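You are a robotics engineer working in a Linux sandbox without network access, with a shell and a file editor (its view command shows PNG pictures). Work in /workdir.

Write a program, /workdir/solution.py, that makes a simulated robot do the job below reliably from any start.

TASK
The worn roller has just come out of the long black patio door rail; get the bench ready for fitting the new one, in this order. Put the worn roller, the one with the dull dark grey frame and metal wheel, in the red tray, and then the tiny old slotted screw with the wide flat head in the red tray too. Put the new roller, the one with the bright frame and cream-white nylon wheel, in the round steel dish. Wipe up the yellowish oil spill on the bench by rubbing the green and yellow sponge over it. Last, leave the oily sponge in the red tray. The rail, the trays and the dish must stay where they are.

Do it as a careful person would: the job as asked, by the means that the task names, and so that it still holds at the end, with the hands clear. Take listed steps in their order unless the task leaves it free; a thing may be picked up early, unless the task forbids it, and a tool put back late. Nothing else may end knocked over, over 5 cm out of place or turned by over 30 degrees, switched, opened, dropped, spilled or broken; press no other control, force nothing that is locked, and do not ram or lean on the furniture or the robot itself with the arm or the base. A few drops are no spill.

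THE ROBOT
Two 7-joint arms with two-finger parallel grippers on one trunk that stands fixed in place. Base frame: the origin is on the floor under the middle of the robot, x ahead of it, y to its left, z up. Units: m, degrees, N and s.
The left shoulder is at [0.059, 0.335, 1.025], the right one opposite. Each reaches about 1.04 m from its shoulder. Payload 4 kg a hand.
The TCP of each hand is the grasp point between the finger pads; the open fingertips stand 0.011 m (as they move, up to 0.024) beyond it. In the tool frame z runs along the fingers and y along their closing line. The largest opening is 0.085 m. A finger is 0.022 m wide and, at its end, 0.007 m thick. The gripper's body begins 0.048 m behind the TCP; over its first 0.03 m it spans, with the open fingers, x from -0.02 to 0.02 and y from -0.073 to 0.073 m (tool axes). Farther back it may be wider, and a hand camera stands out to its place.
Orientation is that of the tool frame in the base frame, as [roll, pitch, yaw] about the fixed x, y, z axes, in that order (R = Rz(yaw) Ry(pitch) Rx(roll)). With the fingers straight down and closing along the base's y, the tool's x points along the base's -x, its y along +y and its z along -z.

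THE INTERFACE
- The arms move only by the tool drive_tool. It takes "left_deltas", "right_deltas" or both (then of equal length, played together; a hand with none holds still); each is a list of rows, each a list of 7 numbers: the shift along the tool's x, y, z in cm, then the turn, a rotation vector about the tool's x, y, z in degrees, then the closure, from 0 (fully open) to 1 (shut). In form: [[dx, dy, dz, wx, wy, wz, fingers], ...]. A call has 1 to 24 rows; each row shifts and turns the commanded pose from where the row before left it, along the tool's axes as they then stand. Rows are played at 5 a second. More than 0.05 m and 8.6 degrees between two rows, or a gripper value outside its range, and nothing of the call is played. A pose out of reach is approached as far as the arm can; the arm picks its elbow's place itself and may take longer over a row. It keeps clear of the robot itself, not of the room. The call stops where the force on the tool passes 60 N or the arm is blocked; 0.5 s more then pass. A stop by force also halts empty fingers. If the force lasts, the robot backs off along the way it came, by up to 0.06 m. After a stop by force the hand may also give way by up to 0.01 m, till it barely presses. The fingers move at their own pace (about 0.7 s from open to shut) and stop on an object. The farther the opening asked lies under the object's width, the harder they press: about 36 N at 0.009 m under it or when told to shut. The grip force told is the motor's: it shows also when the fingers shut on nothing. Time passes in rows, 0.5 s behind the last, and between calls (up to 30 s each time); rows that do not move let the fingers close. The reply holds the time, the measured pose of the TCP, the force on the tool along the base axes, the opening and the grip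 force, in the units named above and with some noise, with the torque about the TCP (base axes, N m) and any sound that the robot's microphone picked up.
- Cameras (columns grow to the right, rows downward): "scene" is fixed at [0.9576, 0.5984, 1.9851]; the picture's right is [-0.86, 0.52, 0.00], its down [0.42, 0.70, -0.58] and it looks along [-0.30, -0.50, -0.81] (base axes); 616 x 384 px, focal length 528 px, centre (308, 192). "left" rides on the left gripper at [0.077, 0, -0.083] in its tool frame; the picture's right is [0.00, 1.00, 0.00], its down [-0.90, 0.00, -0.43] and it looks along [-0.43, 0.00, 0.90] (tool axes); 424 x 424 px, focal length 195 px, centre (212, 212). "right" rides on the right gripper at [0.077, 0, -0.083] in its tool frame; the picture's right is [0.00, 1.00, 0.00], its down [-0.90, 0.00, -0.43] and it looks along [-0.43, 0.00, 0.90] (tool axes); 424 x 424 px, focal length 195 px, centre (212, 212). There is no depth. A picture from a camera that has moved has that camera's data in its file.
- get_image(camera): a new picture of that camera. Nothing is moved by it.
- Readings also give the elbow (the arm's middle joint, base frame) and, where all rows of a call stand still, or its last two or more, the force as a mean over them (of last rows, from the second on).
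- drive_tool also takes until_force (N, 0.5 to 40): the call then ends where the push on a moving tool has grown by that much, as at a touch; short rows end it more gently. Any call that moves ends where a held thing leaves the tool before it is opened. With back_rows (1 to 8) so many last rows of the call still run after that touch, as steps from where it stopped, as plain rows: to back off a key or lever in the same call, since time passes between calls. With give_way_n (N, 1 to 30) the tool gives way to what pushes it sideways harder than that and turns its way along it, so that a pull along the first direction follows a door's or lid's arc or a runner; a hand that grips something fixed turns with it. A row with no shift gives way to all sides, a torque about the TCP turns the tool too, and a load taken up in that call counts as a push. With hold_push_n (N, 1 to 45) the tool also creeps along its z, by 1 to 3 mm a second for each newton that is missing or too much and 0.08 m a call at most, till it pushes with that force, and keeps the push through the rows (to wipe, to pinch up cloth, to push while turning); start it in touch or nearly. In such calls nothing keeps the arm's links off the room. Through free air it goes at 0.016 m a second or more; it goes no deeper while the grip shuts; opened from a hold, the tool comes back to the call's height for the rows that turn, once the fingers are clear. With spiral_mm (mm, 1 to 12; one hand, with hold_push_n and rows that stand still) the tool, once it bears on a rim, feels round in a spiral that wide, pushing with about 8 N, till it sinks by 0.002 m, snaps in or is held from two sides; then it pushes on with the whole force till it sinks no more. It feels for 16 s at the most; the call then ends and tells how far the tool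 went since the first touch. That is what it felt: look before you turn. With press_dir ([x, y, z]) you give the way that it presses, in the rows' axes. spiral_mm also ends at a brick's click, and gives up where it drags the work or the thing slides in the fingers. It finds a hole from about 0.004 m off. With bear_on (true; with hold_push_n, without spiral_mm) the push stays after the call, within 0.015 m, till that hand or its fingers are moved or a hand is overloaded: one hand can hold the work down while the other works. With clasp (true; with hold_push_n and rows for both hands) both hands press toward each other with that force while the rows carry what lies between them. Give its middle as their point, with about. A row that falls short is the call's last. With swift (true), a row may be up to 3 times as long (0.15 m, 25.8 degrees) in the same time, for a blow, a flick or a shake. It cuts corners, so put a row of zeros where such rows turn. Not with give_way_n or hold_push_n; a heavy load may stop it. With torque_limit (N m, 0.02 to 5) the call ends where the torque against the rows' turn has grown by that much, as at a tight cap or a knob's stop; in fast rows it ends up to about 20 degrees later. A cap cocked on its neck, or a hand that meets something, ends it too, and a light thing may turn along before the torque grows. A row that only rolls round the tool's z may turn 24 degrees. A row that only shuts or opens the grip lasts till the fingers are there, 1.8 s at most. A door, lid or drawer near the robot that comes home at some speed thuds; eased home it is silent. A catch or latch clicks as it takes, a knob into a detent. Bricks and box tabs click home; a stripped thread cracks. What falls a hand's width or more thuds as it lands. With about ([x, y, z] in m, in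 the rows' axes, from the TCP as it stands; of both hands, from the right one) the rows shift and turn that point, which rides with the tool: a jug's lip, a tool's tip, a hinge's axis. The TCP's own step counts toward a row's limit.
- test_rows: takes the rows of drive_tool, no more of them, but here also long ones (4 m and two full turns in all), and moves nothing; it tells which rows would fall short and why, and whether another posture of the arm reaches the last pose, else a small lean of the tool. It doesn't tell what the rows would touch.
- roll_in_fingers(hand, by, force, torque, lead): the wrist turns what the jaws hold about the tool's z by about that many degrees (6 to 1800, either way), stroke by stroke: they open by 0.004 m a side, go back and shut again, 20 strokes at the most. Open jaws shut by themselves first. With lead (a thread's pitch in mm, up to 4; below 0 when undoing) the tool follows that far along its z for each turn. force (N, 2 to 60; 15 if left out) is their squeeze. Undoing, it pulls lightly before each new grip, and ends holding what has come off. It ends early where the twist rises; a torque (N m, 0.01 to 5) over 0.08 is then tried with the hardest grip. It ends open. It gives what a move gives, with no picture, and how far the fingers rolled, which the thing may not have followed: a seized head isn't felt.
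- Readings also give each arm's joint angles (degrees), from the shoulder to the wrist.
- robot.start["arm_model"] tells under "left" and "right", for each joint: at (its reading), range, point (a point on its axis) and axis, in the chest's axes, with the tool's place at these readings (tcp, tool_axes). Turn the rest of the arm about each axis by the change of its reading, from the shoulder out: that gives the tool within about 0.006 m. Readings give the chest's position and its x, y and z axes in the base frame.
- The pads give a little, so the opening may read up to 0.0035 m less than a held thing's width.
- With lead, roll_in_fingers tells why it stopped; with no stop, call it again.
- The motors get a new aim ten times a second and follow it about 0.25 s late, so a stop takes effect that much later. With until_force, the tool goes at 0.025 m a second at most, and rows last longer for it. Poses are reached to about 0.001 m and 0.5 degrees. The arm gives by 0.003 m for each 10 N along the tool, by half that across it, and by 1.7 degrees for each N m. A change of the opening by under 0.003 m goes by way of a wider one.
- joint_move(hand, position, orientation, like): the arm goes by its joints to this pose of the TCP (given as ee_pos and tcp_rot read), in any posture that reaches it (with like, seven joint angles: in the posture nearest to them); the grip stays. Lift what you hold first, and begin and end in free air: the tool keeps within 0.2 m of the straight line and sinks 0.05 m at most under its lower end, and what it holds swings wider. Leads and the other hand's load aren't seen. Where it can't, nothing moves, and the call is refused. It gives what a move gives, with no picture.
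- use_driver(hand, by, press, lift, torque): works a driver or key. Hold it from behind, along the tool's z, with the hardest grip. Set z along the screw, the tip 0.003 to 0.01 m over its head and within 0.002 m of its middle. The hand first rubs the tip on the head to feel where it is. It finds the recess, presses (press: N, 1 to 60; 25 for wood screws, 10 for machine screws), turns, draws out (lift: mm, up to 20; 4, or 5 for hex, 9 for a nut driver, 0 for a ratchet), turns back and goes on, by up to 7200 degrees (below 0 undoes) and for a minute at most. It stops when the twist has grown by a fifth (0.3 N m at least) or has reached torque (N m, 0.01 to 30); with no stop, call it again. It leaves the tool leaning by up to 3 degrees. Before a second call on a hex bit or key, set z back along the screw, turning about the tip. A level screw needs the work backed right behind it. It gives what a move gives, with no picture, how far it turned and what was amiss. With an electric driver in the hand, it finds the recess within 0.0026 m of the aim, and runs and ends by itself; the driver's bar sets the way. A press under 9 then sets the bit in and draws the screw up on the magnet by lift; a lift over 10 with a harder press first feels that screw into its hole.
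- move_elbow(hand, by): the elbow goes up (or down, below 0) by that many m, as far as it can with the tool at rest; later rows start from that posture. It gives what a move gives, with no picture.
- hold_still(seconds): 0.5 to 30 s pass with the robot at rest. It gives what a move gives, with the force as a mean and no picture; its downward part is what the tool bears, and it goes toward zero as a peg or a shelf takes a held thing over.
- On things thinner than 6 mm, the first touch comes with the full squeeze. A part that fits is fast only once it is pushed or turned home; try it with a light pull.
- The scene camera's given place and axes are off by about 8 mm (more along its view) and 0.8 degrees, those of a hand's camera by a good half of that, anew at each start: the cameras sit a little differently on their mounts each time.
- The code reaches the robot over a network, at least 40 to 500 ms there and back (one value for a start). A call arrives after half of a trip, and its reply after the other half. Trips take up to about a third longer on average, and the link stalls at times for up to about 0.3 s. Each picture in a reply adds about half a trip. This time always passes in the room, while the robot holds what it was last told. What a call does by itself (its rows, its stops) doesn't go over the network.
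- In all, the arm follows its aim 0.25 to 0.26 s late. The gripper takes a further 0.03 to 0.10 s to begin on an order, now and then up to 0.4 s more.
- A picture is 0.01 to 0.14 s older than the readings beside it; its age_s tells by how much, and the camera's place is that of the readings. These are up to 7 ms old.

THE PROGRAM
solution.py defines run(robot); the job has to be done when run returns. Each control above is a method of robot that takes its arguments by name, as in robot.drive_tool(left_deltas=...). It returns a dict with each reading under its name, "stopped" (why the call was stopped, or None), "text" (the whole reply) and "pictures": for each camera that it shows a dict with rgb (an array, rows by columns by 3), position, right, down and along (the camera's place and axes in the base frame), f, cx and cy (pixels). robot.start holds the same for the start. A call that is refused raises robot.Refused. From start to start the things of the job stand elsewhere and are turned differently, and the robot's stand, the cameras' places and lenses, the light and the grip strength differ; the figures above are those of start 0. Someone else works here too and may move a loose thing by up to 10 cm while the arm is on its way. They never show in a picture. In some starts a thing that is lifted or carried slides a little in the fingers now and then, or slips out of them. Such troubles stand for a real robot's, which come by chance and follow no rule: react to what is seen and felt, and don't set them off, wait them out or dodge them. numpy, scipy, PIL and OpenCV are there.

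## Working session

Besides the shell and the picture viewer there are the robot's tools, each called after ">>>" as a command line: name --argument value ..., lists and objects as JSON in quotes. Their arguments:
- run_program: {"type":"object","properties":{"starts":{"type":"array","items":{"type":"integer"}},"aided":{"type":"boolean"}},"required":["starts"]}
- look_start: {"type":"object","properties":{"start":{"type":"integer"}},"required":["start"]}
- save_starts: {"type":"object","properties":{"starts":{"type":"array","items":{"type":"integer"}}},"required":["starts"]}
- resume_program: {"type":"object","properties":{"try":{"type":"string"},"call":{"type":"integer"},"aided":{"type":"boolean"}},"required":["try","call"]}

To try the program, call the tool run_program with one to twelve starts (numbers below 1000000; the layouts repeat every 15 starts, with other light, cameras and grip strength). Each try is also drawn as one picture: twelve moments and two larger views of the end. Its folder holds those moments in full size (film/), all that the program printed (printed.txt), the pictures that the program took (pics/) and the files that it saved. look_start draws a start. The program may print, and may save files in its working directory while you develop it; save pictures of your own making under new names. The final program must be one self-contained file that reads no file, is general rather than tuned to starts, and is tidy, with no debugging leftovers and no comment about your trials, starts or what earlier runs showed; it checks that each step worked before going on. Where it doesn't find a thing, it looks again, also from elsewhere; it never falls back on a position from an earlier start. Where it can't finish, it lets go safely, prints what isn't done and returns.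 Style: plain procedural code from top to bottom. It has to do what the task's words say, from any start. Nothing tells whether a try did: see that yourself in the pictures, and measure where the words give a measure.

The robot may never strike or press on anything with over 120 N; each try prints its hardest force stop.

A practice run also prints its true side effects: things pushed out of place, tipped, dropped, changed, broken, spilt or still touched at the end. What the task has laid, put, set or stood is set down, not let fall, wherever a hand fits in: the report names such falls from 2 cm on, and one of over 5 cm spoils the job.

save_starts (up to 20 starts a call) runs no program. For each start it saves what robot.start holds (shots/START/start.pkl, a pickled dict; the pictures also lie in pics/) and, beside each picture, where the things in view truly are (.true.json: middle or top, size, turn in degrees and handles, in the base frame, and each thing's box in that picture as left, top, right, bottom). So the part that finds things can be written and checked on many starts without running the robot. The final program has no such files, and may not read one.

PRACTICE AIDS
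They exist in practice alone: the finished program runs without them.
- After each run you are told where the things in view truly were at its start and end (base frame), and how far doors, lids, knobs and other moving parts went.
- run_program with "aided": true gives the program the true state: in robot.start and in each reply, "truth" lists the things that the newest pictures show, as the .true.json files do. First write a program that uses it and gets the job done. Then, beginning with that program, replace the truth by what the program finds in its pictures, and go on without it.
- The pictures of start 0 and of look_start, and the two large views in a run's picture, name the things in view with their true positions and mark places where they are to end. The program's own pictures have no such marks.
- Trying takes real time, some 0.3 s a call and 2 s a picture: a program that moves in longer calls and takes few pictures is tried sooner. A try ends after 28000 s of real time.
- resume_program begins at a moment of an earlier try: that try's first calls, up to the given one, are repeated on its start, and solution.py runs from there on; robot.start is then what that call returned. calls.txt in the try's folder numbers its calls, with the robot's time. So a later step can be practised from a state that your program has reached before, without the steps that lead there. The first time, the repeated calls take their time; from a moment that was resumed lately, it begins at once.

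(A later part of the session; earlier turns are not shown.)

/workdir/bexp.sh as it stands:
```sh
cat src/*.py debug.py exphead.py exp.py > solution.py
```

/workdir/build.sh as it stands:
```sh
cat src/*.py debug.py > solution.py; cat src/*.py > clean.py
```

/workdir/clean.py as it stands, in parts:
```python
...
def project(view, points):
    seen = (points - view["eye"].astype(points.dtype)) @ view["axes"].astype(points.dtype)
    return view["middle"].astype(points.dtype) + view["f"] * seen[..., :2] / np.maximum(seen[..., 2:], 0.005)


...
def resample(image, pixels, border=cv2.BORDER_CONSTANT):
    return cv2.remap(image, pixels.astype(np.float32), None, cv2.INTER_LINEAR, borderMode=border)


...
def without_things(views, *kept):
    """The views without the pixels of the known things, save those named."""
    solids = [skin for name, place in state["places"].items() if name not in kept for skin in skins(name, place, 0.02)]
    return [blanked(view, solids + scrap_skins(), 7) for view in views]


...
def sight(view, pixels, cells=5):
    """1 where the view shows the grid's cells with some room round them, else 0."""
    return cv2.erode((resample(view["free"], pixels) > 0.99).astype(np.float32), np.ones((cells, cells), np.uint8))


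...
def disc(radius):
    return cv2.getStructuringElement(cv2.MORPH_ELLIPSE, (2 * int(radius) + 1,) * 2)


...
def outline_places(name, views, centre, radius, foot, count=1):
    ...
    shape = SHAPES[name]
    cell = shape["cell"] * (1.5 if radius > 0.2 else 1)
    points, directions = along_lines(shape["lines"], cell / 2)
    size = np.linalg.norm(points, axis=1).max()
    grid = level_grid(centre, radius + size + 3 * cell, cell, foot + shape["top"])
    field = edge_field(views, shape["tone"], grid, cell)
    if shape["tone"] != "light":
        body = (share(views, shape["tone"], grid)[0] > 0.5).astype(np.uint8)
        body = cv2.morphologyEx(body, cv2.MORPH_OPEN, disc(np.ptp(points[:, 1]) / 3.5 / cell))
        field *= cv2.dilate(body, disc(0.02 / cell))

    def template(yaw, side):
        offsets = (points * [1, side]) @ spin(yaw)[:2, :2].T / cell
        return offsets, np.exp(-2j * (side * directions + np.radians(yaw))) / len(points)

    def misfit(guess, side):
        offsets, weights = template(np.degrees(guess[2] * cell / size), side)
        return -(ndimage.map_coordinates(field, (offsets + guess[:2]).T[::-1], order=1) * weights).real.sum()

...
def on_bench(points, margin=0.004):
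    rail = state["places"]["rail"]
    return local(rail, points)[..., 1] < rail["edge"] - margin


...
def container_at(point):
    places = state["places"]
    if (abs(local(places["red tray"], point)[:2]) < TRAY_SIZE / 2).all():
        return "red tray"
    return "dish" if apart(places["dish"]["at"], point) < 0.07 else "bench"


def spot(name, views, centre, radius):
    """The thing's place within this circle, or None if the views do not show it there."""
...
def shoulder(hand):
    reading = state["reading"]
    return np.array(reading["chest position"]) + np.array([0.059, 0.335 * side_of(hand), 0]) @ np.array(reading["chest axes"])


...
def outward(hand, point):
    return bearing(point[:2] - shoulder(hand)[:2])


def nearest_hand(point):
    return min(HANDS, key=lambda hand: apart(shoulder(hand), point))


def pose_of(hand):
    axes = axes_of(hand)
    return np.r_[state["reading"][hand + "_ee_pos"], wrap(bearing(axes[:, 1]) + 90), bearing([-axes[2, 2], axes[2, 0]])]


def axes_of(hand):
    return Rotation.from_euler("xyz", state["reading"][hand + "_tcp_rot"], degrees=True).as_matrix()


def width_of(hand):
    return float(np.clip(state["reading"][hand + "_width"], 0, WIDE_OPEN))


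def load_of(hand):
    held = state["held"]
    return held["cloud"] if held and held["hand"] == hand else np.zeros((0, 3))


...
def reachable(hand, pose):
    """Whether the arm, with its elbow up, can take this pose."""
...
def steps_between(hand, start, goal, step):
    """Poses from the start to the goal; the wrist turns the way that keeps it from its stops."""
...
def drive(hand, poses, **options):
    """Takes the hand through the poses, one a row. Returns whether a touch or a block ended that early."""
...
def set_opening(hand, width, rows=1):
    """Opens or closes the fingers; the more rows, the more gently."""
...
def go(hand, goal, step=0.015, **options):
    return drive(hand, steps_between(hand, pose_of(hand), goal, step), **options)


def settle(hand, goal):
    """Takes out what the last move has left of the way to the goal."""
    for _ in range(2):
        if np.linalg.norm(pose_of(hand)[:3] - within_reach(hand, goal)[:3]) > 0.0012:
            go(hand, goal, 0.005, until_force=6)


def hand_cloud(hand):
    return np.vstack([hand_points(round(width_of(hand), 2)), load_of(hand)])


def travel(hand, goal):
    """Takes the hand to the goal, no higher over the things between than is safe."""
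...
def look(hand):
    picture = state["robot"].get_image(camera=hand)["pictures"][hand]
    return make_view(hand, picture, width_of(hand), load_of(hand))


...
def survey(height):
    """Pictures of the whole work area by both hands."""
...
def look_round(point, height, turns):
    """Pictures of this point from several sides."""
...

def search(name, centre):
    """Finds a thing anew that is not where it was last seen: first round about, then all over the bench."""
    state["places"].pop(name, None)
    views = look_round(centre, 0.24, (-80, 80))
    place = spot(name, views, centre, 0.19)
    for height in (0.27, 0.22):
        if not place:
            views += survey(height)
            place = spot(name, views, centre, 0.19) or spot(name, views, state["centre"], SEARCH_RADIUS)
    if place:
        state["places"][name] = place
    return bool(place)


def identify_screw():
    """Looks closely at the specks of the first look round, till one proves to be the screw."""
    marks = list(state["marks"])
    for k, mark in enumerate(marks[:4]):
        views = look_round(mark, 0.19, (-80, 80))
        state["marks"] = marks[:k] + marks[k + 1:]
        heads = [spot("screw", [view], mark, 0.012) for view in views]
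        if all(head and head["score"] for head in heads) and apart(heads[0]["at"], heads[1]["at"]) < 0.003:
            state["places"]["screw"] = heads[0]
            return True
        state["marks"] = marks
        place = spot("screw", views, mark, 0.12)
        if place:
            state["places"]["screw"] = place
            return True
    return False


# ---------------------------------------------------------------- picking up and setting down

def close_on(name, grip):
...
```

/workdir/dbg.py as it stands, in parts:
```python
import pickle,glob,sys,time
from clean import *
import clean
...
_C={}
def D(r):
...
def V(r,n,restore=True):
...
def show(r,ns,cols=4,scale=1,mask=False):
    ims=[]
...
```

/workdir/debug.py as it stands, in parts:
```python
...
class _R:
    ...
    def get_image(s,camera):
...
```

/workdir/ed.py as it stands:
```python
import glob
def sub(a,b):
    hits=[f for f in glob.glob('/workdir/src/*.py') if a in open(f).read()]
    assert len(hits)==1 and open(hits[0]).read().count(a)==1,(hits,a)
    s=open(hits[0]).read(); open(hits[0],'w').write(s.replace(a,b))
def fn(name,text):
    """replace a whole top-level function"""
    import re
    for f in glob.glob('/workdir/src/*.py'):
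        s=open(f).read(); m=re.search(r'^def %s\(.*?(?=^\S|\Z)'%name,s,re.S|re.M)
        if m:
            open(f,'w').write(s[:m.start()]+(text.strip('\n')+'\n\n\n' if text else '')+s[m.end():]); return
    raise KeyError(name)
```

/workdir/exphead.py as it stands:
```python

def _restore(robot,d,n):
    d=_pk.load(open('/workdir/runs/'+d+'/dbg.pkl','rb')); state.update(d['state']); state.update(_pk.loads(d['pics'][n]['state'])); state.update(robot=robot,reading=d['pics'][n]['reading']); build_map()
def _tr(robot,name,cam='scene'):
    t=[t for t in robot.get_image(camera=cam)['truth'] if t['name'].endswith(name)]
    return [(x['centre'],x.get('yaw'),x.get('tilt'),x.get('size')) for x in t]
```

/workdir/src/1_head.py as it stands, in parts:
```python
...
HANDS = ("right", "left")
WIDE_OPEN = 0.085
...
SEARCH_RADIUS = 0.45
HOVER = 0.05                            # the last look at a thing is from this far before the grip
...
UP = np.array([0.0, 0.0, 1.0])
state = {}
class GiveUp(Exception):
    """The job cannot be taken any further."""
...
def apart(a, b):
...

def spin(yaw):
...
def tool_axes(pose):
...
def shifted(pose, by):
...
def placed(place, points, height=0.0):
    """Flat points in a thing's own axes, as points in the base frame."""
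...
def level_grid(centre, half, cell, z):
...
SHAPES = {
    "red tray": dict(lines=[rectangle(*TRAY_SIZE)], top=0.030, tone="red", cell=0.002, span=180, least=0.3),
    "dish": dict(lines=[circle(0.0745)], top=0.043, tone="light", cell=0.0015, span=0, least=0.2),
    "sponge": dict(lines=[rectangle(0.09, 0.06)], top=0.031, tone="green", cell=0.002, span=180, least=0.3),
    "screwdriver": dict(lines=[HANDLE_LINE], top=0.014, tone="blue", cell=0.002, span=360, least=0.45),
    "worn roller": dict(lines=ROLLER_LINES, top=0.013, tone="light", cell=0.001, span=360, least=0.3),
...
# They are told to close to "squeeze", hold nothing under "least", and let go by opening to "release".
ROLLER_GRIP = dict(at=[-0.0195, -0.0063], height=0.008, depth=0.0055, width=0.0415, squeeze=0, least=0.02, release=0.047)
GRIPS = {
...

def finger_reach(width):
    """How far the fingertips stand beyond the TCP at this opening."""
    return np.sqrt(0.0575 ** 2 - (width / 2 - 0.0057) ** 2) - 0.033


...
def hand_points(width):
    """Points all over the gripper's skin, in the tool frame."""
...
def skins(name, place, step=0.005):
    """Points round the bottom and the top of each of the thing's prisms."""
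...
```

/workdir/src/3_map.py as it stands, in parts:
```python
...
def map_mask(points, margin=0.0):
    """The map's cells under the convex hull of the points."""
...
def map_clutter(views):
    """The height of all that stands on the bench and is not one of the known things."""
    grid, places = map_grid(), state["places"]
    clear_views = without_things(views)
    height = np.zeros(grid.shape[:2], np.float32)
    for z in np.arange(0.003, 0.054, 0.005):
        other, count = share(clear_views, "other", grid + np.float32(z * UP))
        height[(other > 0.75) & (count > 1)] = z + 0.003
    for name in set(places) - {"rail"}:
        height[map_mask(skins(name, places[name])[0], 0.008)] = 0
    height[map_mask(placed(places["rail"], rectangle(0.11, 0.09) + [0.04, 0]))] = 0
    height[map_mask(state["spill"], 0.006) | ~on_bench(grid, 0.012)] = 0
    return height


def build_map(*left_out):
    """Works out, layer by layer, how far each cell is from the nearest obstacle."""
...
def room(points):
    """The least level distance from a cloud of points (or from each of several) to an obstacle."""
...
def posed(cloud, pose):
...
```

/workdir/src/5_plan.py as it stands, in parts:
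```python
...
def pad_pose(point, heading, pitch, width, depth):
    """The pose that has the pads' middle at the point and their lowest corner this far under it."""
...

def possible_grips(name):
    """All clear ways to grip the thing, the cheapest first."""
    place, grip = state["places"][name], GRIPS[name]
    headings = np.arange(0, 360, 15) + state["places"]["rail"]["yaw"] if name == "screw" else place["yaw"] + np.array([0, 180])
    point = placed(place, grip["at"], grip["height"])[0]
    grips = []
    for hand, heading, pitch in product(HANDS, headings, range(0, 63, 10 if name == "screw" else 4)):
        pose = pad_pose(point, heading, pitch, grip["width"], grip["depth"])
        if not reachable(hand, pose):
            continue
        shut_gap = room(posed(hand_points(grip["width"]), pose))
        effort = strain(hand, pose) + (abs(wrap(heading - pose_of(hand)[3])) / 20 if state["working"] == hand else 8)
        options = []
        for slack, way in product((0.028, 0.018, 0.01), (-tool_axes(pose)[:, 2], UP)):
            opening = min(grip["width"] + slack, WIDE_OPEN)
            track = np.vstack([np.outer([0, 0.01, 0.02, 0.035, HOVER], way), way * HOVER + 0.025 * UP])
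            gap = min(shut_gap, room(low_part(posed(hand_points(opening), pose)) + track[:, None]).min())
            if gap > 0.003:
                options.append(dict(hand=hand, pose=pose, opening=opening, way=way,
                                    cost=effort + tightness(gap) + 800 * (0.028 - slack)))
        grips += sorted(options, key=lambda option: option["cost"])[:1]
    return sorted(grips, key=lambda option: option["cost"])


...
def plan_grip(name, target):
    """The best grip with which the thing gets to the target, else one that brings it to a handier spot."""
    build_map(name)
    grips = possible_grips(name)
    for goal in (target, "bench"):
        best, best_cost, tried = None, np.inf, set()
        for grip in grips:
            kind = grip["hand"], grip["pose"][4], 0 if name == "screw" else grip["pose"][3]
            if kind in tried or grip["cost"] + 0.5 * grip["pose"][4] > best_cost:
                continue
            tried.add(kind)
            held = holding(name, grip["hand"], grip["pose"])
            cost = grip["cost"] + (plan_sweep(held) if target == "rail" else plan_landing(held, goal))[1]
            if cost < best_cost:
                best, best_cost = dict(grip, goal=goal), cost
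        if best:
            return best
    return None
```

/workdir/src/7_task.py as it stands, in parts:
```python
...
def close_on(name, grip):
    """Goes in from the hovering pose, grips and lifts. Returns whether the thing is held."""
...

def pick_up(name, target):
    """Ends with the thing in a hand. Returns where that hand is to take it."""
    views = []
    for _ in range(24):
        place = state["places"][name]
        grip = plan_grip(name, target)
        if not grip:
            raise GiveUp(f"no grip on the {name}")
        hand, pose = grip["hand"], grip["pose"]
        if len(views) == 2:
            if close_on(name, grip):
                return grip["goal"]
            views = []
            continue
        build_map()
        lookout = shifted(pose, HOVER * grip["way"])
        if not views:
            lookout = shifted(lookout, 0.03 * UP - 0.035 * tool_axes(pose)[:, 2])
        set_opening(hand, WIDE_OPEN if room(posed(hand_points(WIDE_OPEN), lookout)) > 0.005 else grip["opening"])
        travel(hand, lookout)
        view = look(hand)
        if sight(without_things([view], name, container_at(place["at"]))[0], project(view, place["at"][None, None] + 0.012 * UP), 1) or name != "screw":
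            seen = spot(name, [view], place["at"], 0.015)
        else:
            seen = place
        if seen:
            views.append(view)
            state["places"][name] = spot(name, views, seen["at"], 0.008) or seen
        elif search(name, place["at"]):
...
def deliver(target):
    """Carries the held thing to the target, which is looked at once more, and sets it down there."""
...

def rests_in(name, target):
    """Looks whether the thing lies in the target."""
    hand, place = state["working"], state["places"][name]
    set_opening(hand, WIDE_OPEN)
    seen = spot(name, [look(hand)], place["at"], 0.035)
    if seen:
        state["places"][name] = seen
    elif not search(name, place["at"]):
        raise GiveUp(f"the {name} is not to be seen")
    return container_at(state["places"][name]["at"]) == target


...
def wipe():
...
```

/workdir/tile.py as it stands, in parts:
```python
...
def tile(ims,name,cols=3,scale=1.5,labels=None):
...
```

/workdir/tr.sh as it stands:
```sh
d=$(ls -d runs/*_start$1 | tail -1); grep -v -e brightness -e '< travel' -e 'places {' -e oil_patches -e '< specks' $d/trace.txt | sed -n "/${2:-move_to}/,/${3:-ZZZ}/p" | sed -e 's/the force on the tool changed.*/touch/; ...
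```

>>> resume_program --try "010_start0" --call 32 --aided true

```text
start 0: the program ran to its end; ended at 157 s after 41 calls; force stops 0; side effects: sponge was laid on the spill, not wiped over it; picture: runs/012_start0/film.png
truly, at the start (base frame, m): worn door roller middle [0.518, 0.133, 0.918], turned -70.0 degrees; red scrap tray middle [0.73, 0.22, 0.875], turned -90.0 degrees; new nylon roller middle [0.809, -0.09, 0.867], turned 63.0 degrees; parts dish middle [0.526, -0.133, 0.882], turned 87.0 degrees; sponge middle [0.77, 0.07, 0.876]; worn wheel at the rail's vice end middle [0.502, 0.149, 0.918], turned to 0.0 degrees (shut 0.0, open 360.0); deck board offcut middle [0.538, 0.284, 0.872], turned -90.0 degrees; driver chuck middle [0.503, -0.379, 0.885], turned to -0.0 degrees (shut 0.0, open 360.0); patio door rail middle [0.529, 0.52, 0.898], turned -90.0 degrees; torque collar middle [0.501, -0.406, 0.885], turned to 80.0 degrees (shut 0.0, open 240.0)
truly, at the end (base frame, m): worn door roller middle [0.518, 0.133, 0.918], turned -70.0 degrees; red scrap tray middle [0.73, 0.22, 0.875], turned -90.0 degrees; old slotted screw middle [0.737, -0.081, 0.868], turned -77.0 degrees; new nylon roller middle [0.821, -0.116, 0.867], turned 33.0 degrees; parts dish middle [0.526, -0.133, 0.882], turned 87.0 degrees; sponge middle [0.701, 0.072, 0.876]; nylon roller wheel middle [0.808, -0.135, 0.867], turned to -1.0 degrees (shut 0.0, open 360.0); flat screwdriver middle [0.801, -0.195, 0.873], turned 173.0 degrees; new hollow rivet middle [0.873, 0.045, 0.866], turned 166.0 degrees; blue parts tray middle [0.885, 0.055, 0.868], turned 0.0 degrees; new hollow rivet middle [0.856, 0.068, 0.866], turned -172.0 degrees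; new hollow rivet middle [0.891, 0.064, 0.866], turned -160.0 degrees; old hollow rivet middle [0.77, 0.17, 0.866], turned -90.0 degrees; slip-joint pliers middle [1.043, 0.044, 0.866], turned 0.0 degrees; patio door rail middle [0.529, 0.52, 0.898], turned -90.0 degrees; pliers handle middle [1.055, 0.068, 0.864], turned to 11.0 degrees (shut 0.0, open 26.0)
truly, parts that move: worn wheel at the rail's vice end turns from 0 (shut) to 360 (open) degrees: 0 at the start, 0 to 0 on the way, 0 at the end; driver chuck turns from 0 (shut) to 360 (open) degrees: -0 at the start, -0 to -0 on the way, -0 at the end; torque collar turns from 0 (shut) to 240 (open) degrees: 80 at the start, 80 to 80 on the way, 80 at the end; direction switch slides from 0 (shut) to 14 (open) mm: 14 at the start, 14 to 14 on the way, 14 at the end; driver trigger slides from 0 (shut) to 8 (open) mm: -0 at the start, -0 to -0 on the way, -0 at the end; orange front battery latch turns from 0 (shut) to 7 (open) degrees: -0 at the start, -0 to -0 on the way, -0 at the end; nylon roller wheel turns from 0 (shut) to 360 (open) degrees: -0 at the start, -1 to 0.2 on the way, -1 at the end; pliers handle turns from 0 (shut) to 26 (open) degrees: 11 at the start, 11 to 11 on the way, 11 at the end
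[([0.77, 0.07, 0.876], None, None, None)]
sink -0.002056496068816971
 [ 1.68186022e-03 -4.94577550e-04 -2.70000000e-03  7.82140806e-02
  5.00028626e-01] [3.1, 0.3, 4.1]
[([0.721, 0.071, 0.876], None, None, None)]
{at=[0.7222 0.0702 0.8597] side=1 score=0.4413 yaw=88.83}
[([0.721, 0.071, 0.876], None, None, None)]
sink -0.0022122763792007394
 [ 0.00053168  0.00131579 -0.0026      0.04183965  0.00065603] [0.3, 1.3, 4.3]
[([0.701, 0.072, 0.876], None, None, None)]
{at=[0.7034 0.0719 0.8597] side=1 score=0.3694 yaw=127.2}
[([0.809, -0.09, 0.867], 63.0, 0, [0.056, 0.029, 0.013])]
sink 0.0009045984253760464
 [-3.70397158e-04  7.92981652e-04 -1.00000000e-04 -2.96296135e-01
  6.56031803e-04] [-0.5, -0.2, 2.0]
[([0.779, -0.114, 0.867], 63.0, 0, [0.056, 0.029, 0.013])]
{at=[ 0.7789 -0.114   0.8597] side=1 score=0.5881 yaw=62.22}
[([0.779, -0.114, 0.867], 63.0, 0, [0.056, 0.029, 0.013])]
sink 0.0007045984253760684
 [-4.77666728e-04  5.52111995e-04  3.00000000e-04  1.97771550e-01
  4.10018356e-05] [-0.1, 0.0, 3.0]
[([0.821, -0.116, 0.867], 33.0, 0, [0.056, 0.029, 0.013])]
{at=[ 0.8206 -0.1162  0.8597] side=1 score=0.585 yaw=33.14}
```

```bash
cd /workdir && python - <<'E'
from ed import *
sub('''def possible_grips(name):''','''def possible_grips(name, place):''')
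sub('''    place, grip = state["places"][name], GRIPS[name]
''','''    grip = GRIPS[name]
''')
sub("grips = possible_grips(name)",'grips = possible_grips(name, state["places"][name])')
sub('''    height[map_mask(state["spill"], 0.006) | ~on_bench(grid, 0.012)] = 0
''','''    height[~on_bench(grid, 0.012)] = 0
    height[map_mask(state["spill"], 0.006)] = 0.001
''')
open('src/5_plan.py','a').write('''def pressing_track(name, place, shift, turn):
    """Poses in which the fingertips, pressing on the thing's top, shift and turn it by so much."""
    top, opening = placed(place, GRIPS[name]["press at"], SHAPES[name]["top"])[0], GRIPS[name]["press width"]
    for pitch, offset, hand in product(range(0, 63, 6), (0, -15, 15, -30, 30), HANDS):
        heading = outward(hand, top) + offset
        first = pad_pose(top, heading, pitch, opening, 0.0005)
        last = pad_pose(top + shift, heading + turn, pitch, opening, 0.0005)
        if reachable(hand, first) and reachable(hand, last):
            track = [first] + steps_between(hand, first, last, 0.007)
            if all(room(posed(hand_points(opening), pose) - 0.004 * UP) > 0.004 for pose in track):
                return hand, track
    return None


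def plan_drag(name):
    """A short slide over the bench after which the thing can be gripped well: the hand and its poses."""
    build_map(name)
    place = state["places"][name]
    slides = [(length, turn, spin(way) @ [length, 0, 0]) for length in (0, 0.03, 0.06, 0.1, 0.15)
              for way in range(0, 360 if length else 1, 20) for turn in (0, -25, 25, -45, 45)]
    needed = min(0.008, room(skins(name, place)[0] + 0.001 * UP))
    best, best_cost = None, np.inf
    for length, turn, shift in slides:
        effort = 250 * length + 0.1 * abs(turn)
        stages = [dict(place, at=place["at"] + part * shift, yaw=place["yaw"] + part * turn) for part in np.linspace(0.2, 1, 9)]
        if (effort + 15 > best_cost or not effort or not on_bench(stages[-1]["at"], 0.06)
                or min(room(skins(name, stage)[0] + 0.001 * UP) for stage in stages) < max(needed, 0.002)):
            continue
        drag = pressing_track(name, place, shift, turn)
        if drag:
            far = 300 + 1000 * apart(stages[-1]["at"], shoulder(nearest_hand(place["at"])))
            cost = effort + min([far] + [grip["cost"] for grip in possible_grips(name, stages[-1])])
            if cost < best_cost:
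                best, best_cost = drag, cost
    return best


''')
sub('''def pick_up(''','''def drag_nearer(name):
    """Slides a thing that cannot be gripped where it lies, with the fingertips on its top."""
    drag = plan_drag(name)
    if not drag:
        raise GiveUp(f"the {name} is out of reach")
    hand, track = drag
    place = state["places"][name]
    if not seen_again(name, [look_before(hand, shifted(track[0], 0.07 * UP))]):
        return
    set_opening(hand, GRIPS[name]["press width"])
    go(hand, shifted(track[0], 0.015 * UP))
    settle(hand, shifted(track[0], 0.015 * UP))
    go(hand, shifted(track[0], -0.008 * UP), 0.002, until_force=3)
    sunk = (pose_of(hand)[2] - track[0][2]) * UP
    press(hand, [shifted(pose, sunk) for pose in track[:1] * 2 + track], 4)
    go(hand, shifted(track[-1], 0.05 * UP))
    set_opening(hand, WIDE_OPEN)
    expected = place["at"] + track[-1][:3] - track[0][:3]
    state["places"][name] = spot(name, [look(hand)], expected, 0.05) or search(name, expected)


def pick_up(''')
sub('''def settle(''','''def press(hand, poses, force):
    """Takes the hand through the poses while it bears down with this force."""
    return drive(hand, poses, hold_push_n=force, press_dir=(-UP @ axes_of(hand)).tolist())


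def settle(''')
fn('pick_up','''
def pick_up(name, target):
    """Ends with the thing in a hand. Returns where that hand is to take it."""
    views = []
    for _ in range(30):
        grip = plan_grip(name, target)
        if not grip:
            views = []
            drag_nearer(name)
        elif len(views) < 2:
            lookout = shifted(grip["pose"], HOVER * grip["way"])
            if not views:
                lookout = shifted(lookout, 0.03 * UP - 0.035 * tool_axes(lookout)[:, 2])
            views.append(look_before(grip["hand"], lookout, grip["opening"]))
            views = views if seen_again(name, views) else []
        elif close_on(name, grip):
            return grip["goal"]
        else:
            views = []
    raise GiveUp(f"the {name} could not be gripped")
''')
fn('search','''
def search(name, centre):
    """Finds a thing anew that is not where it was last seen: first round about, then all over the bench."""
    views = look_round(centre, 0.24, (-80, 80))
    place = spot(name, views, centre, 0.19)
    for height in (0.27, 0.22):
        if not place:
            views += survey(height)
            place = spot(name, views, centre, 0.19) or spot(name, views, state["centre"], SEARCH_RADIUS)
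    if not place:
        raise GiveUp(f"the {name} is nowhere to be seen")
    return place


def look_before(hand, pose, opening=WIDE_OPEN):
    """A picture from this pose, with the fingers out of the way if there is room."""
    build_map()
    state["opening"][hand] = WIDE_OPEN if room(posed(hand_points(WIDE_OPEN), pose)) > 0.005 else opening
    travel(hand, pose)
    return look(hand)


def seen_again(name, views):
    """Brings the thing's place up to date. Returns whether it still is where it was."""
    place = state["places"][name]
    pixel = project(views[-1], place["at"][None, None] + 0.012 * UP)
    if name == "screw" and not sight(without_things(views[-1:], name, container_at(place["at"]))[0], pixel, 1):
        return True
    seen = spot(name, views[-1:], place["at"], 0.015)
    if seen and len(views) > 1 and apart(seen["at"], place["at"]) < 0.004:
        seen = spot(name, views, seen["at"], 0.008) or seen
    state["places"][name] = seen or search(name, place["at"])
    return bool(seen)
''')
fn('rests_in','''
def rests_in(name, target):
    """Looks whether the thing lies in the target."""
    hand, left_at = state["working"], state["places"][name]["at"]
    set_opening(hand, WIDE_OPEN)
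    state["places"][name] = spot(name, [look(hand)], left_at, 0.035) or search(name, left_at)
    return container_at(state["places"][name]["at"]) == target
''')
s=open('src/1_head.py').read()
a=s.index('ROLLER_GRIP ='); b=s.index('\n\ndef finger_reach')
s=s[:a]+'''# To slide the thing they press on the point "handle", "spread" apart.
ROLLER_GRIP = dict(at=[-0.0195, -0.0063], height=0.008, depth=0.0055, width=0.0415, squeeze=0, least=0.02, release=0.047,
                   handle=[-0.009, 0], spread=0.005),
GRIPS = {
    "worn roller": ROLLER_GRIP,
    "new roller": ROLLER_GRIP,
    "screw": dict(at=[0, 0], height=0.011, depth=0.009, width=0.012, squeeze=0, least=0.002, release=0.02),
    "sponge": dict(at=[0, 0], height=0.023, depth=0.009, width=0.06, squeeze=0.04, least=0.03, release=0.062,
                   handle=[0, 0], spread=0.03),
    "screwdriver": dict(at=[-0.055, 0], height=0.014, depth=0.011, width=0.028, squeeze=0, least=0.015, release=0.036),
}
'''.replace("spread=0.005),","spread=0.005)")+s[b:]
open('src/1_head.py','w').write(s)
import os; os.system('''sed -i 's/"press at"/"handle"/g; s/"press width"/"spread"/g' src/*.py''')
sub('''    return np.vstack([hand_points(round(width_of(hand), 2)), load_of(hand)])''','''    return np.vstack([hand_points(round(width_of(hand), 2)), hand_points(state["opening"][hand]), load_of(hand)])''')
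E
cat > exp.py <<'E'
def _run(robot):
    _restore(robot,'010_start0',24)
    pick_up('sponge','red tray'); h=state['working']
    look(h); robot.get_image(camera='scene')
    wipe(); look(h); travel(h,shifted(pose_of(h),spin(pose_of(h)[3])@[-0.11,0,0])); look(h); robot.get_image(camera='scene')
    deliver('red tray'); print(rests_in('sponge','red tray'))
E
sh bexp.sh
```

```text
(no output)
```

>>> resume_program --try "010_start0" --call 99 --aided true

```text
start 0: the program ran to its end; ended at 307 s after 43 calls; force stops 0; side effects: none; picture: runs/013_start0/film.png
truly, at the start (base frame, m): worn door roller middle [0.518, 0.133, 0.918], turned -70.0 degrees; red scrap tray middle [0.73, 0.22, 0.875], turned -90.0 degrees; new nylon roller middle [0.809, -0.09, 0.867], turned 63.0 degrees; parts dish middle [0.526, -0.133, 0.882], turned 87.0 degrees; sponge middle [0.77, 0.07, 0.876]; worn wheel at the rail's vice end middle [0.502, 0.149, 0.918], turned to 0.0 degrees (shut 0.0, open 360.0); deck board offcut middle [0.538, 0.284, 0.872], turned -90.0 degrees; driver chuck middle [0.503, -0.379, 0.885], turned to -0.0 degrees (shut 0.0, open 360.0); patio door rail middle [0.529, 0.52, 0.898], turned -90.0 degrees; torque collar middle [0.501, -0.406, 0.885], turned to 80.0 degrees (shut 0.0, open 240.0)
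truly, at the end (base frame, m): worn door roller middle [0.723, 0.2, 0.871], turned 0.0 degrees; red scrap tray middle [0.73, 0.22, 0.875], turned -90.0 degrees; old slotted screw middle [0.766, 0.195, 0.872], turned -46.0 degrees; new nylon roller middle [0.531, -0.121, 0.871], turned 43.0 degrees; parts dish middle [0.526, -0.133, 0.882], turned 87.0 degrees; sponge middle [0.725, 0.251, 0.88]; worn wheel at the rail's vice end middle [0.702, 0.19, 0.871], turned to 1.6 degrees (shut 0.0, open 360.0); old hollow rivet middle [0.77, 0.169, 0.866], turned -90.0 degrees; deck board offcut middle [0.538, 0.284, 0.872], turned -90.0 degrees; new hollow rivet middle [0.856, 0.068, 0.866], turned -172.0 degrees; new hollow rivet middle [0.891, 0.064, 0.866], turned -160.0 degrees; new hollow rivet middle [0.873, 0.045, 0.866], turned 166.0 degrees; blue parts tray middle [0.885, 0.055, 0.868], turned 0.0 degrees; direction switch middle [0.469, -0.456, 0.885], slid to 0.014 (shut 0.0, open 0.014); torque collar middle [0.501, -0.406, 0.885], turned to 80.0 degrees (shut 0.0, open 240.0); driver chuck middle [0.503, -0.379, 0.885], turned to -0.0 degrees (shut 0.0, open 360.0)
truly, parts that move: worn wheel at the rail's vice end turns from 0 (shut) to 360 (open) degrees: 0 at the start, 0 to 1.6 on the way, 1.6 at the end; driver chuck turns from 0 (shut) to 360 (open) degrees: -0 at the start, -0 to -0 on the way, -0 at the end; torque collar turns from 0 (shut) to 240 (open) degrees: 80 at the start, 80 to 80 on the way, 80 at the end; direction switch slides from 0 (shut) to 14 (open) mm: 14 at the start, 14 to 14 on the way, 14 at the end; driver trigger slides from 0 (shut) to 8 (open) mm: -0 at the start, -0 to -0 on the way, -0 at the end; orange front battery latch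 turns from 0 (shut) to 7 (open) degrees: -0 at the start, -0 to -0 on the way, -0 at the end; nylon roller wheel turns from 0 (shut) to 360 (open) degrees: -0 at the start, -0 to 5.5 on the way, 5.5 at the end; pliers handle turns from 0 (shut) to 26 (open) degrees: 11 at the start, 11 to 11 on the way, 11 at the end
True
```

```bash
cd /workdir && sh tr.sh 0 close_on rests_in; python - <<'E'
from dbg import *
n=len(D(0)['pics']); show(0,range(n-8,n),4,0.7)
E
```

```text
 > close_on sponge {hand=left pose=[ 0.7422 0.0745 0.8951 44.8203 16. ] opening=0.085 way=[-0.1955 -0.1943 0.9613] cost=24.84 goal=red tray}
 #17 left 1 t 259.3 [0.728, 0.066, 0.9442] F [0.2, 0.5, -0.1] w 0.0847 g 0.0 
 #18 left 7 uf=5 t 261.4 [0.7388, 0.0716, 0.9157] F [0.5, -0.4, -0.1] w 0.0847 g 0.0 
 #19 left 1 uf=6 t 262.4 [0.7384, 0.0696, 0.9144] F [0.4, -0.1, 0.4] w 0.0847 g 0.0 
 #20 left 6 uf=4 t 264.3 [0.7426, 0.0749, 0.8949] F [-0.3, -0.2, 0.4] w 0.0847 g 0.1 
 #21 left 6 t 267.2 [0.743, 0.0741, 0.898] F [-1.2, -1.0, 3.9] w 0.0415 g 6.9 
 #22 left 6 t 269.1 [0.7282, 0.0677, 0.9456] F [0.1, 0.0, -0.5] w 0.0411 g 5.0 
 < close_on => True (25.6s)
< pick_up => red tray (80.9s)
#23 pic v4 left
#24 pic v5 scene
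> wipe
 #25 left 11 t 272.9 [0.6658, -0.0016, 0.9178] F [-0.5, -0.4, 0.1] w 0.0411 g 4.6 
 #26 left 14 uf=4 t 276.1 [0.6651, -0.0022, 0.9001] F [-1.1, 0.2, 2.7] w 0.0413 g 6.1  row 13 : touch
 #27 left 24 hold_push_n=6 t 281.6 [0.6827, 0.0267, 0.8951] F [-1.2, 2.5, 6.8] w 0.0422 g 7.1 
 #28 left 10 hold_push_n=6 t 284.4 [0.6666, -0.0042, 0.8951] F [1.4, -2.7, 5.9] w 0.0422 g 7.0 
 #29 left 5 t 286.2 [0.664, 0.0003, 0.9541] F [0.5, -0.2, 0.5] w 0.0413 g 5.2 
< wipe => None (51.9s)
#30 pic v6 left
 #31 left 11 t 289.5 [0.5693, 0.0555, 0.954] F [-0.5, -0.2, 0.2] w 0.0413 g 5.5 
#32 pic v7 left
#33 pic v8 scene
> deliver red tray
 #34 left 10 t 293.1 [0.6442, 0.2191, 0.9792] F [-0.3, 0.1, -0.2] w 0.0413 g 4.6 
 #35 pic v9 left
 < spot red tray [v9] [0.7295 0.2185 0.8597] 0.12 => None 
 > set_down [ 0.7262 0.2477 0.902 360.0053 16.4002]
 #36 left 7 t 295.6 [0.7272, 0.2478, 0.9456] F [-0.6, 0.0, -0.1] w 0.0413 g 5.3 
 #37 left 1 uf=6 t 296.6 [0.7273, 0.2479, 0.9469] F [0.0, -0.3, -0.1] w 0.0413 g 4.4 
 #38 left 7 uf=4 t 298.7 [0.7258, 0.2467, 0.9129] F [-0.9, 0.2, 0.4] w 0.0413 g 5.0 
 #39 left 8 uf=3 t 300.9 [0.7264, 0.2474, 0.9057] F [0.2, -0.7, 2.2] w 0.0414 g 5.7  row 8 : touch
 #40 left 5 t 303.0 [0.7257, 0.248, 0.9047] F [-1.5, -0.3, -0.3] w 0.0623 g 0.9 
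 #41 left 6 t 305.0 [0.7258, 0.2457, 0.9658] F [0.2, 0.1, 0.2] w 0.0623 g 0.4 
 < set_down => {at=[0.7297 0.2482 0.8674] yaw=-0.008644 score=0} (36.6s)
< deliver => {at=[0.7297 0.2482 0.8674] yaw=-0.008644 score=0} (48.2s)
> rests_in sponge red tray
```

View /workdir/v/o1.png

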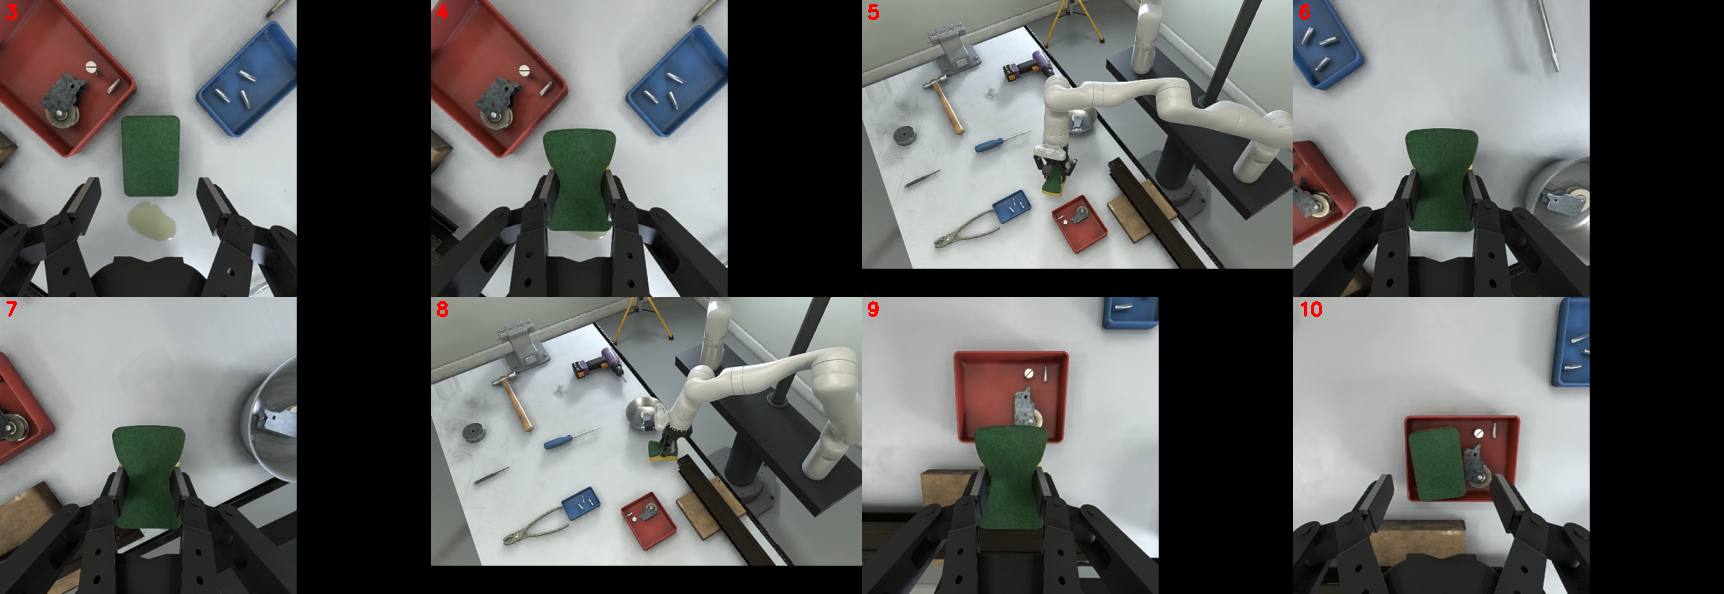

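```bash
cd /workdir && python - <<'E'
from ed import *
sub('''        body = cv2.morphologyEx(body, cv2.MORPH_OPEN, disc(np.ptp(points[:, 1]) / 3.5 / cell))
        field *= cv2.dilate(body, disc(0.02 / cell))
''','''        field *= cv2.dilate(cv2.erode(body, disc(0.006 / cell)), disc(0.024 / cell))
''')
E
sh build.sh; python - <<'E'
from dbg import *
ims=[]
for n in (2,7,8):
    v=V(0,n); g=level_grid(state['spill'].mean(0),0.08,0.0005,0.86); l=resample(v['light'],project(v,g)); l-=np.median(l,axis=(0,1))
    ims+= [128+l*600, 128+(l[...,2]-l[...,1])*1500]
tile(ims,'o1',6,0.9)
v=V(0,9); print(spot('red tray',[v],state['places']['red tray']['at'],0.12))
E
```

```text
{'at': array([0.7295, 0.2195, 0.8597]), 'side': 1, 'score': np.float64(0.6174706747630284), 'yaw': np.float64(90.00754123547699)}
```

View /workdir/v/o1.png

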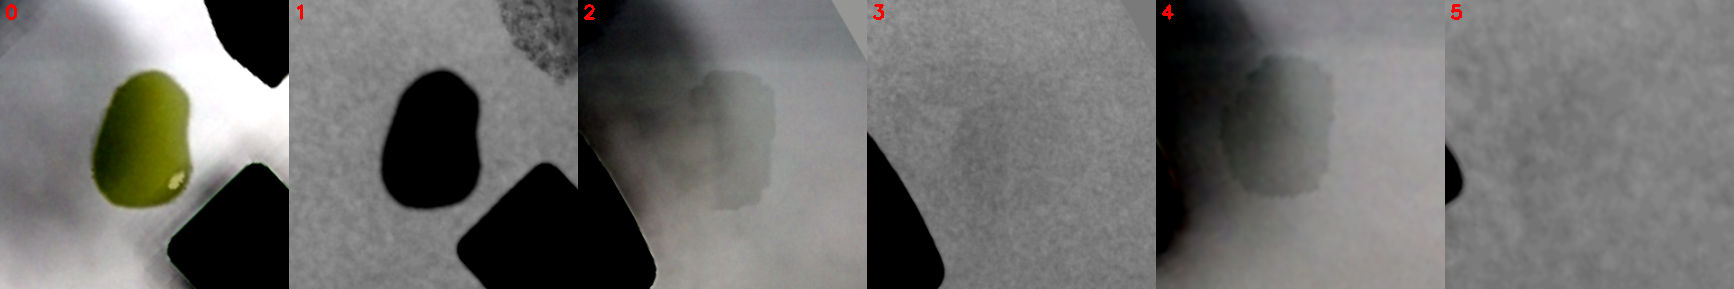

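```bash
cd /workdir && tail -2 runs/013_start0/calls.txt; cat > exp.py <<'E'
def _run(robot):
    _restore(robot,'013_start0',4)
    h=state['working']; full=state['spill']; c=full.mean(0)
    for scale in (0.08,0.2,1,1,1):
        state['spill']=c+(full-c)*scale
        wipe(); travel(h,shifted(pose_of(h),spin(pose_of(h)[3])@[-0.11,0,0])); look(h)
    state['spill']=full
    robot.hold_still(seconds=30); look(h)
E
sh bexp.sh
```

```text
141 306.5 s drive_tool
142 306.7 s get_image
```

>>> resume_program --try "013_start0" --call 122

```text
start 0: the program ran to its end; ended at 387 s after 35 calls; force stops 0; side effects: sponge is still touched; picture: runs/014_start0/film.png
truly, at the start (base frame, m): worn door roller middle [0.518, 0.133, 0.918], turned -70.0 degrees; red scrap tray middle [0.73, 0.22, 0.875], turned -90.0 degrees; new nylon roller middle [0.809, -0.09, 0.867], turned 63.0 degrees; parts dish middle [0.526, -0.133, 0.882], turned 87.0 degrees; sponge middle [0.77, 0.07, 0.876]; worn wheel at the rail's vice end middle [0.502, 0.149, 0.918], turned to 0.0 degrees (shut 0.0, open 360.0); deck board offcut middle [0.538, 0.284, 0.872], turned -90.0 degrees; driver chuck middle [0.503, -0.379, 0.885], turned to -0.0 degrees (shut 0.0, open 360.0); patio door rail middle [0.529, 0.52, 0.898], turned -90.0 degrees; torque collar middle [0.501, -0.406, 0.885], turned to 80.0 degrees (shut 0.0, open 240.0)
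truly, at the end (base frame, m): worn door roller middle [0.723, 0.2, 0.87], turned 0.0 degrees; red scrap tray middle [0.73, 0.22, 0.875], turned -90.0 degrees; new nylon roller middle [0.531, -0.121, 0.871], turned 43.0 degrees; parts dish middle [0.526, -0.133, 0.882], turned 87.0 degrees; sponge middle [0.574, 0.055, 0.927]; worn wheel at the rail's vice end middle [0.702, 0.19, 0.87], turned to 1.6 degrees (shut 0.0, open 360.0); nylon roller wheel middle [0.522, -0.143, 0.871], turned to 5.5 degrees (shut 0.0, open 360.0); deck board offcut middle [0.538, 0.284, 0.872], turned -90.0 degrees; old hollow rivet middle [0.77, 0.169, 0.866], turned -90.0 degrees; direction switch middle [0.469, -0.456, 0.885], slid to 0.014 (shut 0.0, open 0.014); torque collar middle [0.501, -0.406, 0.885], turned to 80.0 degrees (shut 0.0, open 240.0); driver chuck middle [0.503, -0.379, 0.885], turned to -0.0 degrees (shut 0.0, open 360.0); blue parts tray middle [0.885, 0.055, 0.868], turned 0.0 degrees; cordless driver middle [0.549, -0.47, 0.885], turned 86.0 degrees; driver trigger middle [0.539, -0.444, 0.885], slid to -0.0 (shut 0.0, open 0.008); flat screwdriver middle [0.801, -0.195, 0.873], turned 173.0 degrees
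truly, parts that move: worn wheel at the rail's vice end turns from 0 (shut) to 360 (open) degrees: 0 at the start, 0 to 1.6 on the way, 1.6 at the end; driver chuck turns from 0 (shut) to 360 (open) degrees: -0 at the start, -0 to -0 on the way, -0 at the end; torque collar turns from 0 (shut) to 240 (open) degrees: 80 at the start, 80 to 80 on the way, 80 at the end; nylon roller wheel turns from 0 (shut) to 360 (open) degrees: 5.5 at the start, 5.5 to 5.5 on the way, 5.5 at the end; driver trigger slides from 0 (shut) to 8 (open) mm: -0 at the start, -0 to -0 on the way, -0 at the end; orange front battery latch turns from 0 (shut) to 7 (open) degrees: -0 at the start, -0 to -0 on the way, -0 at the end; pliers handle turns from 0 (shut) to 26 (open) degrees: 11 at the start, 11 to 11 on the way, 11 at the end; direction switch slides from 0 (shut) to 14 (open) mm: 14 at the start, 14 to 14 on the way, 14 at the end
```

```bash
cd /workdir && python - <<'E'
from dbg import *
ims=[]
for n in range(6):
    v=V(0,n); g=level_grid(state['spill'].mean(0),0.08,0.0005,0.86); l=resample(v['light'],project(v,g)); l-=np.median(l,axis=(0,1))
    ims+= [128+l*600]
tile(ims,'o1',6,0.9)
E
```

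```text
(no output)
```

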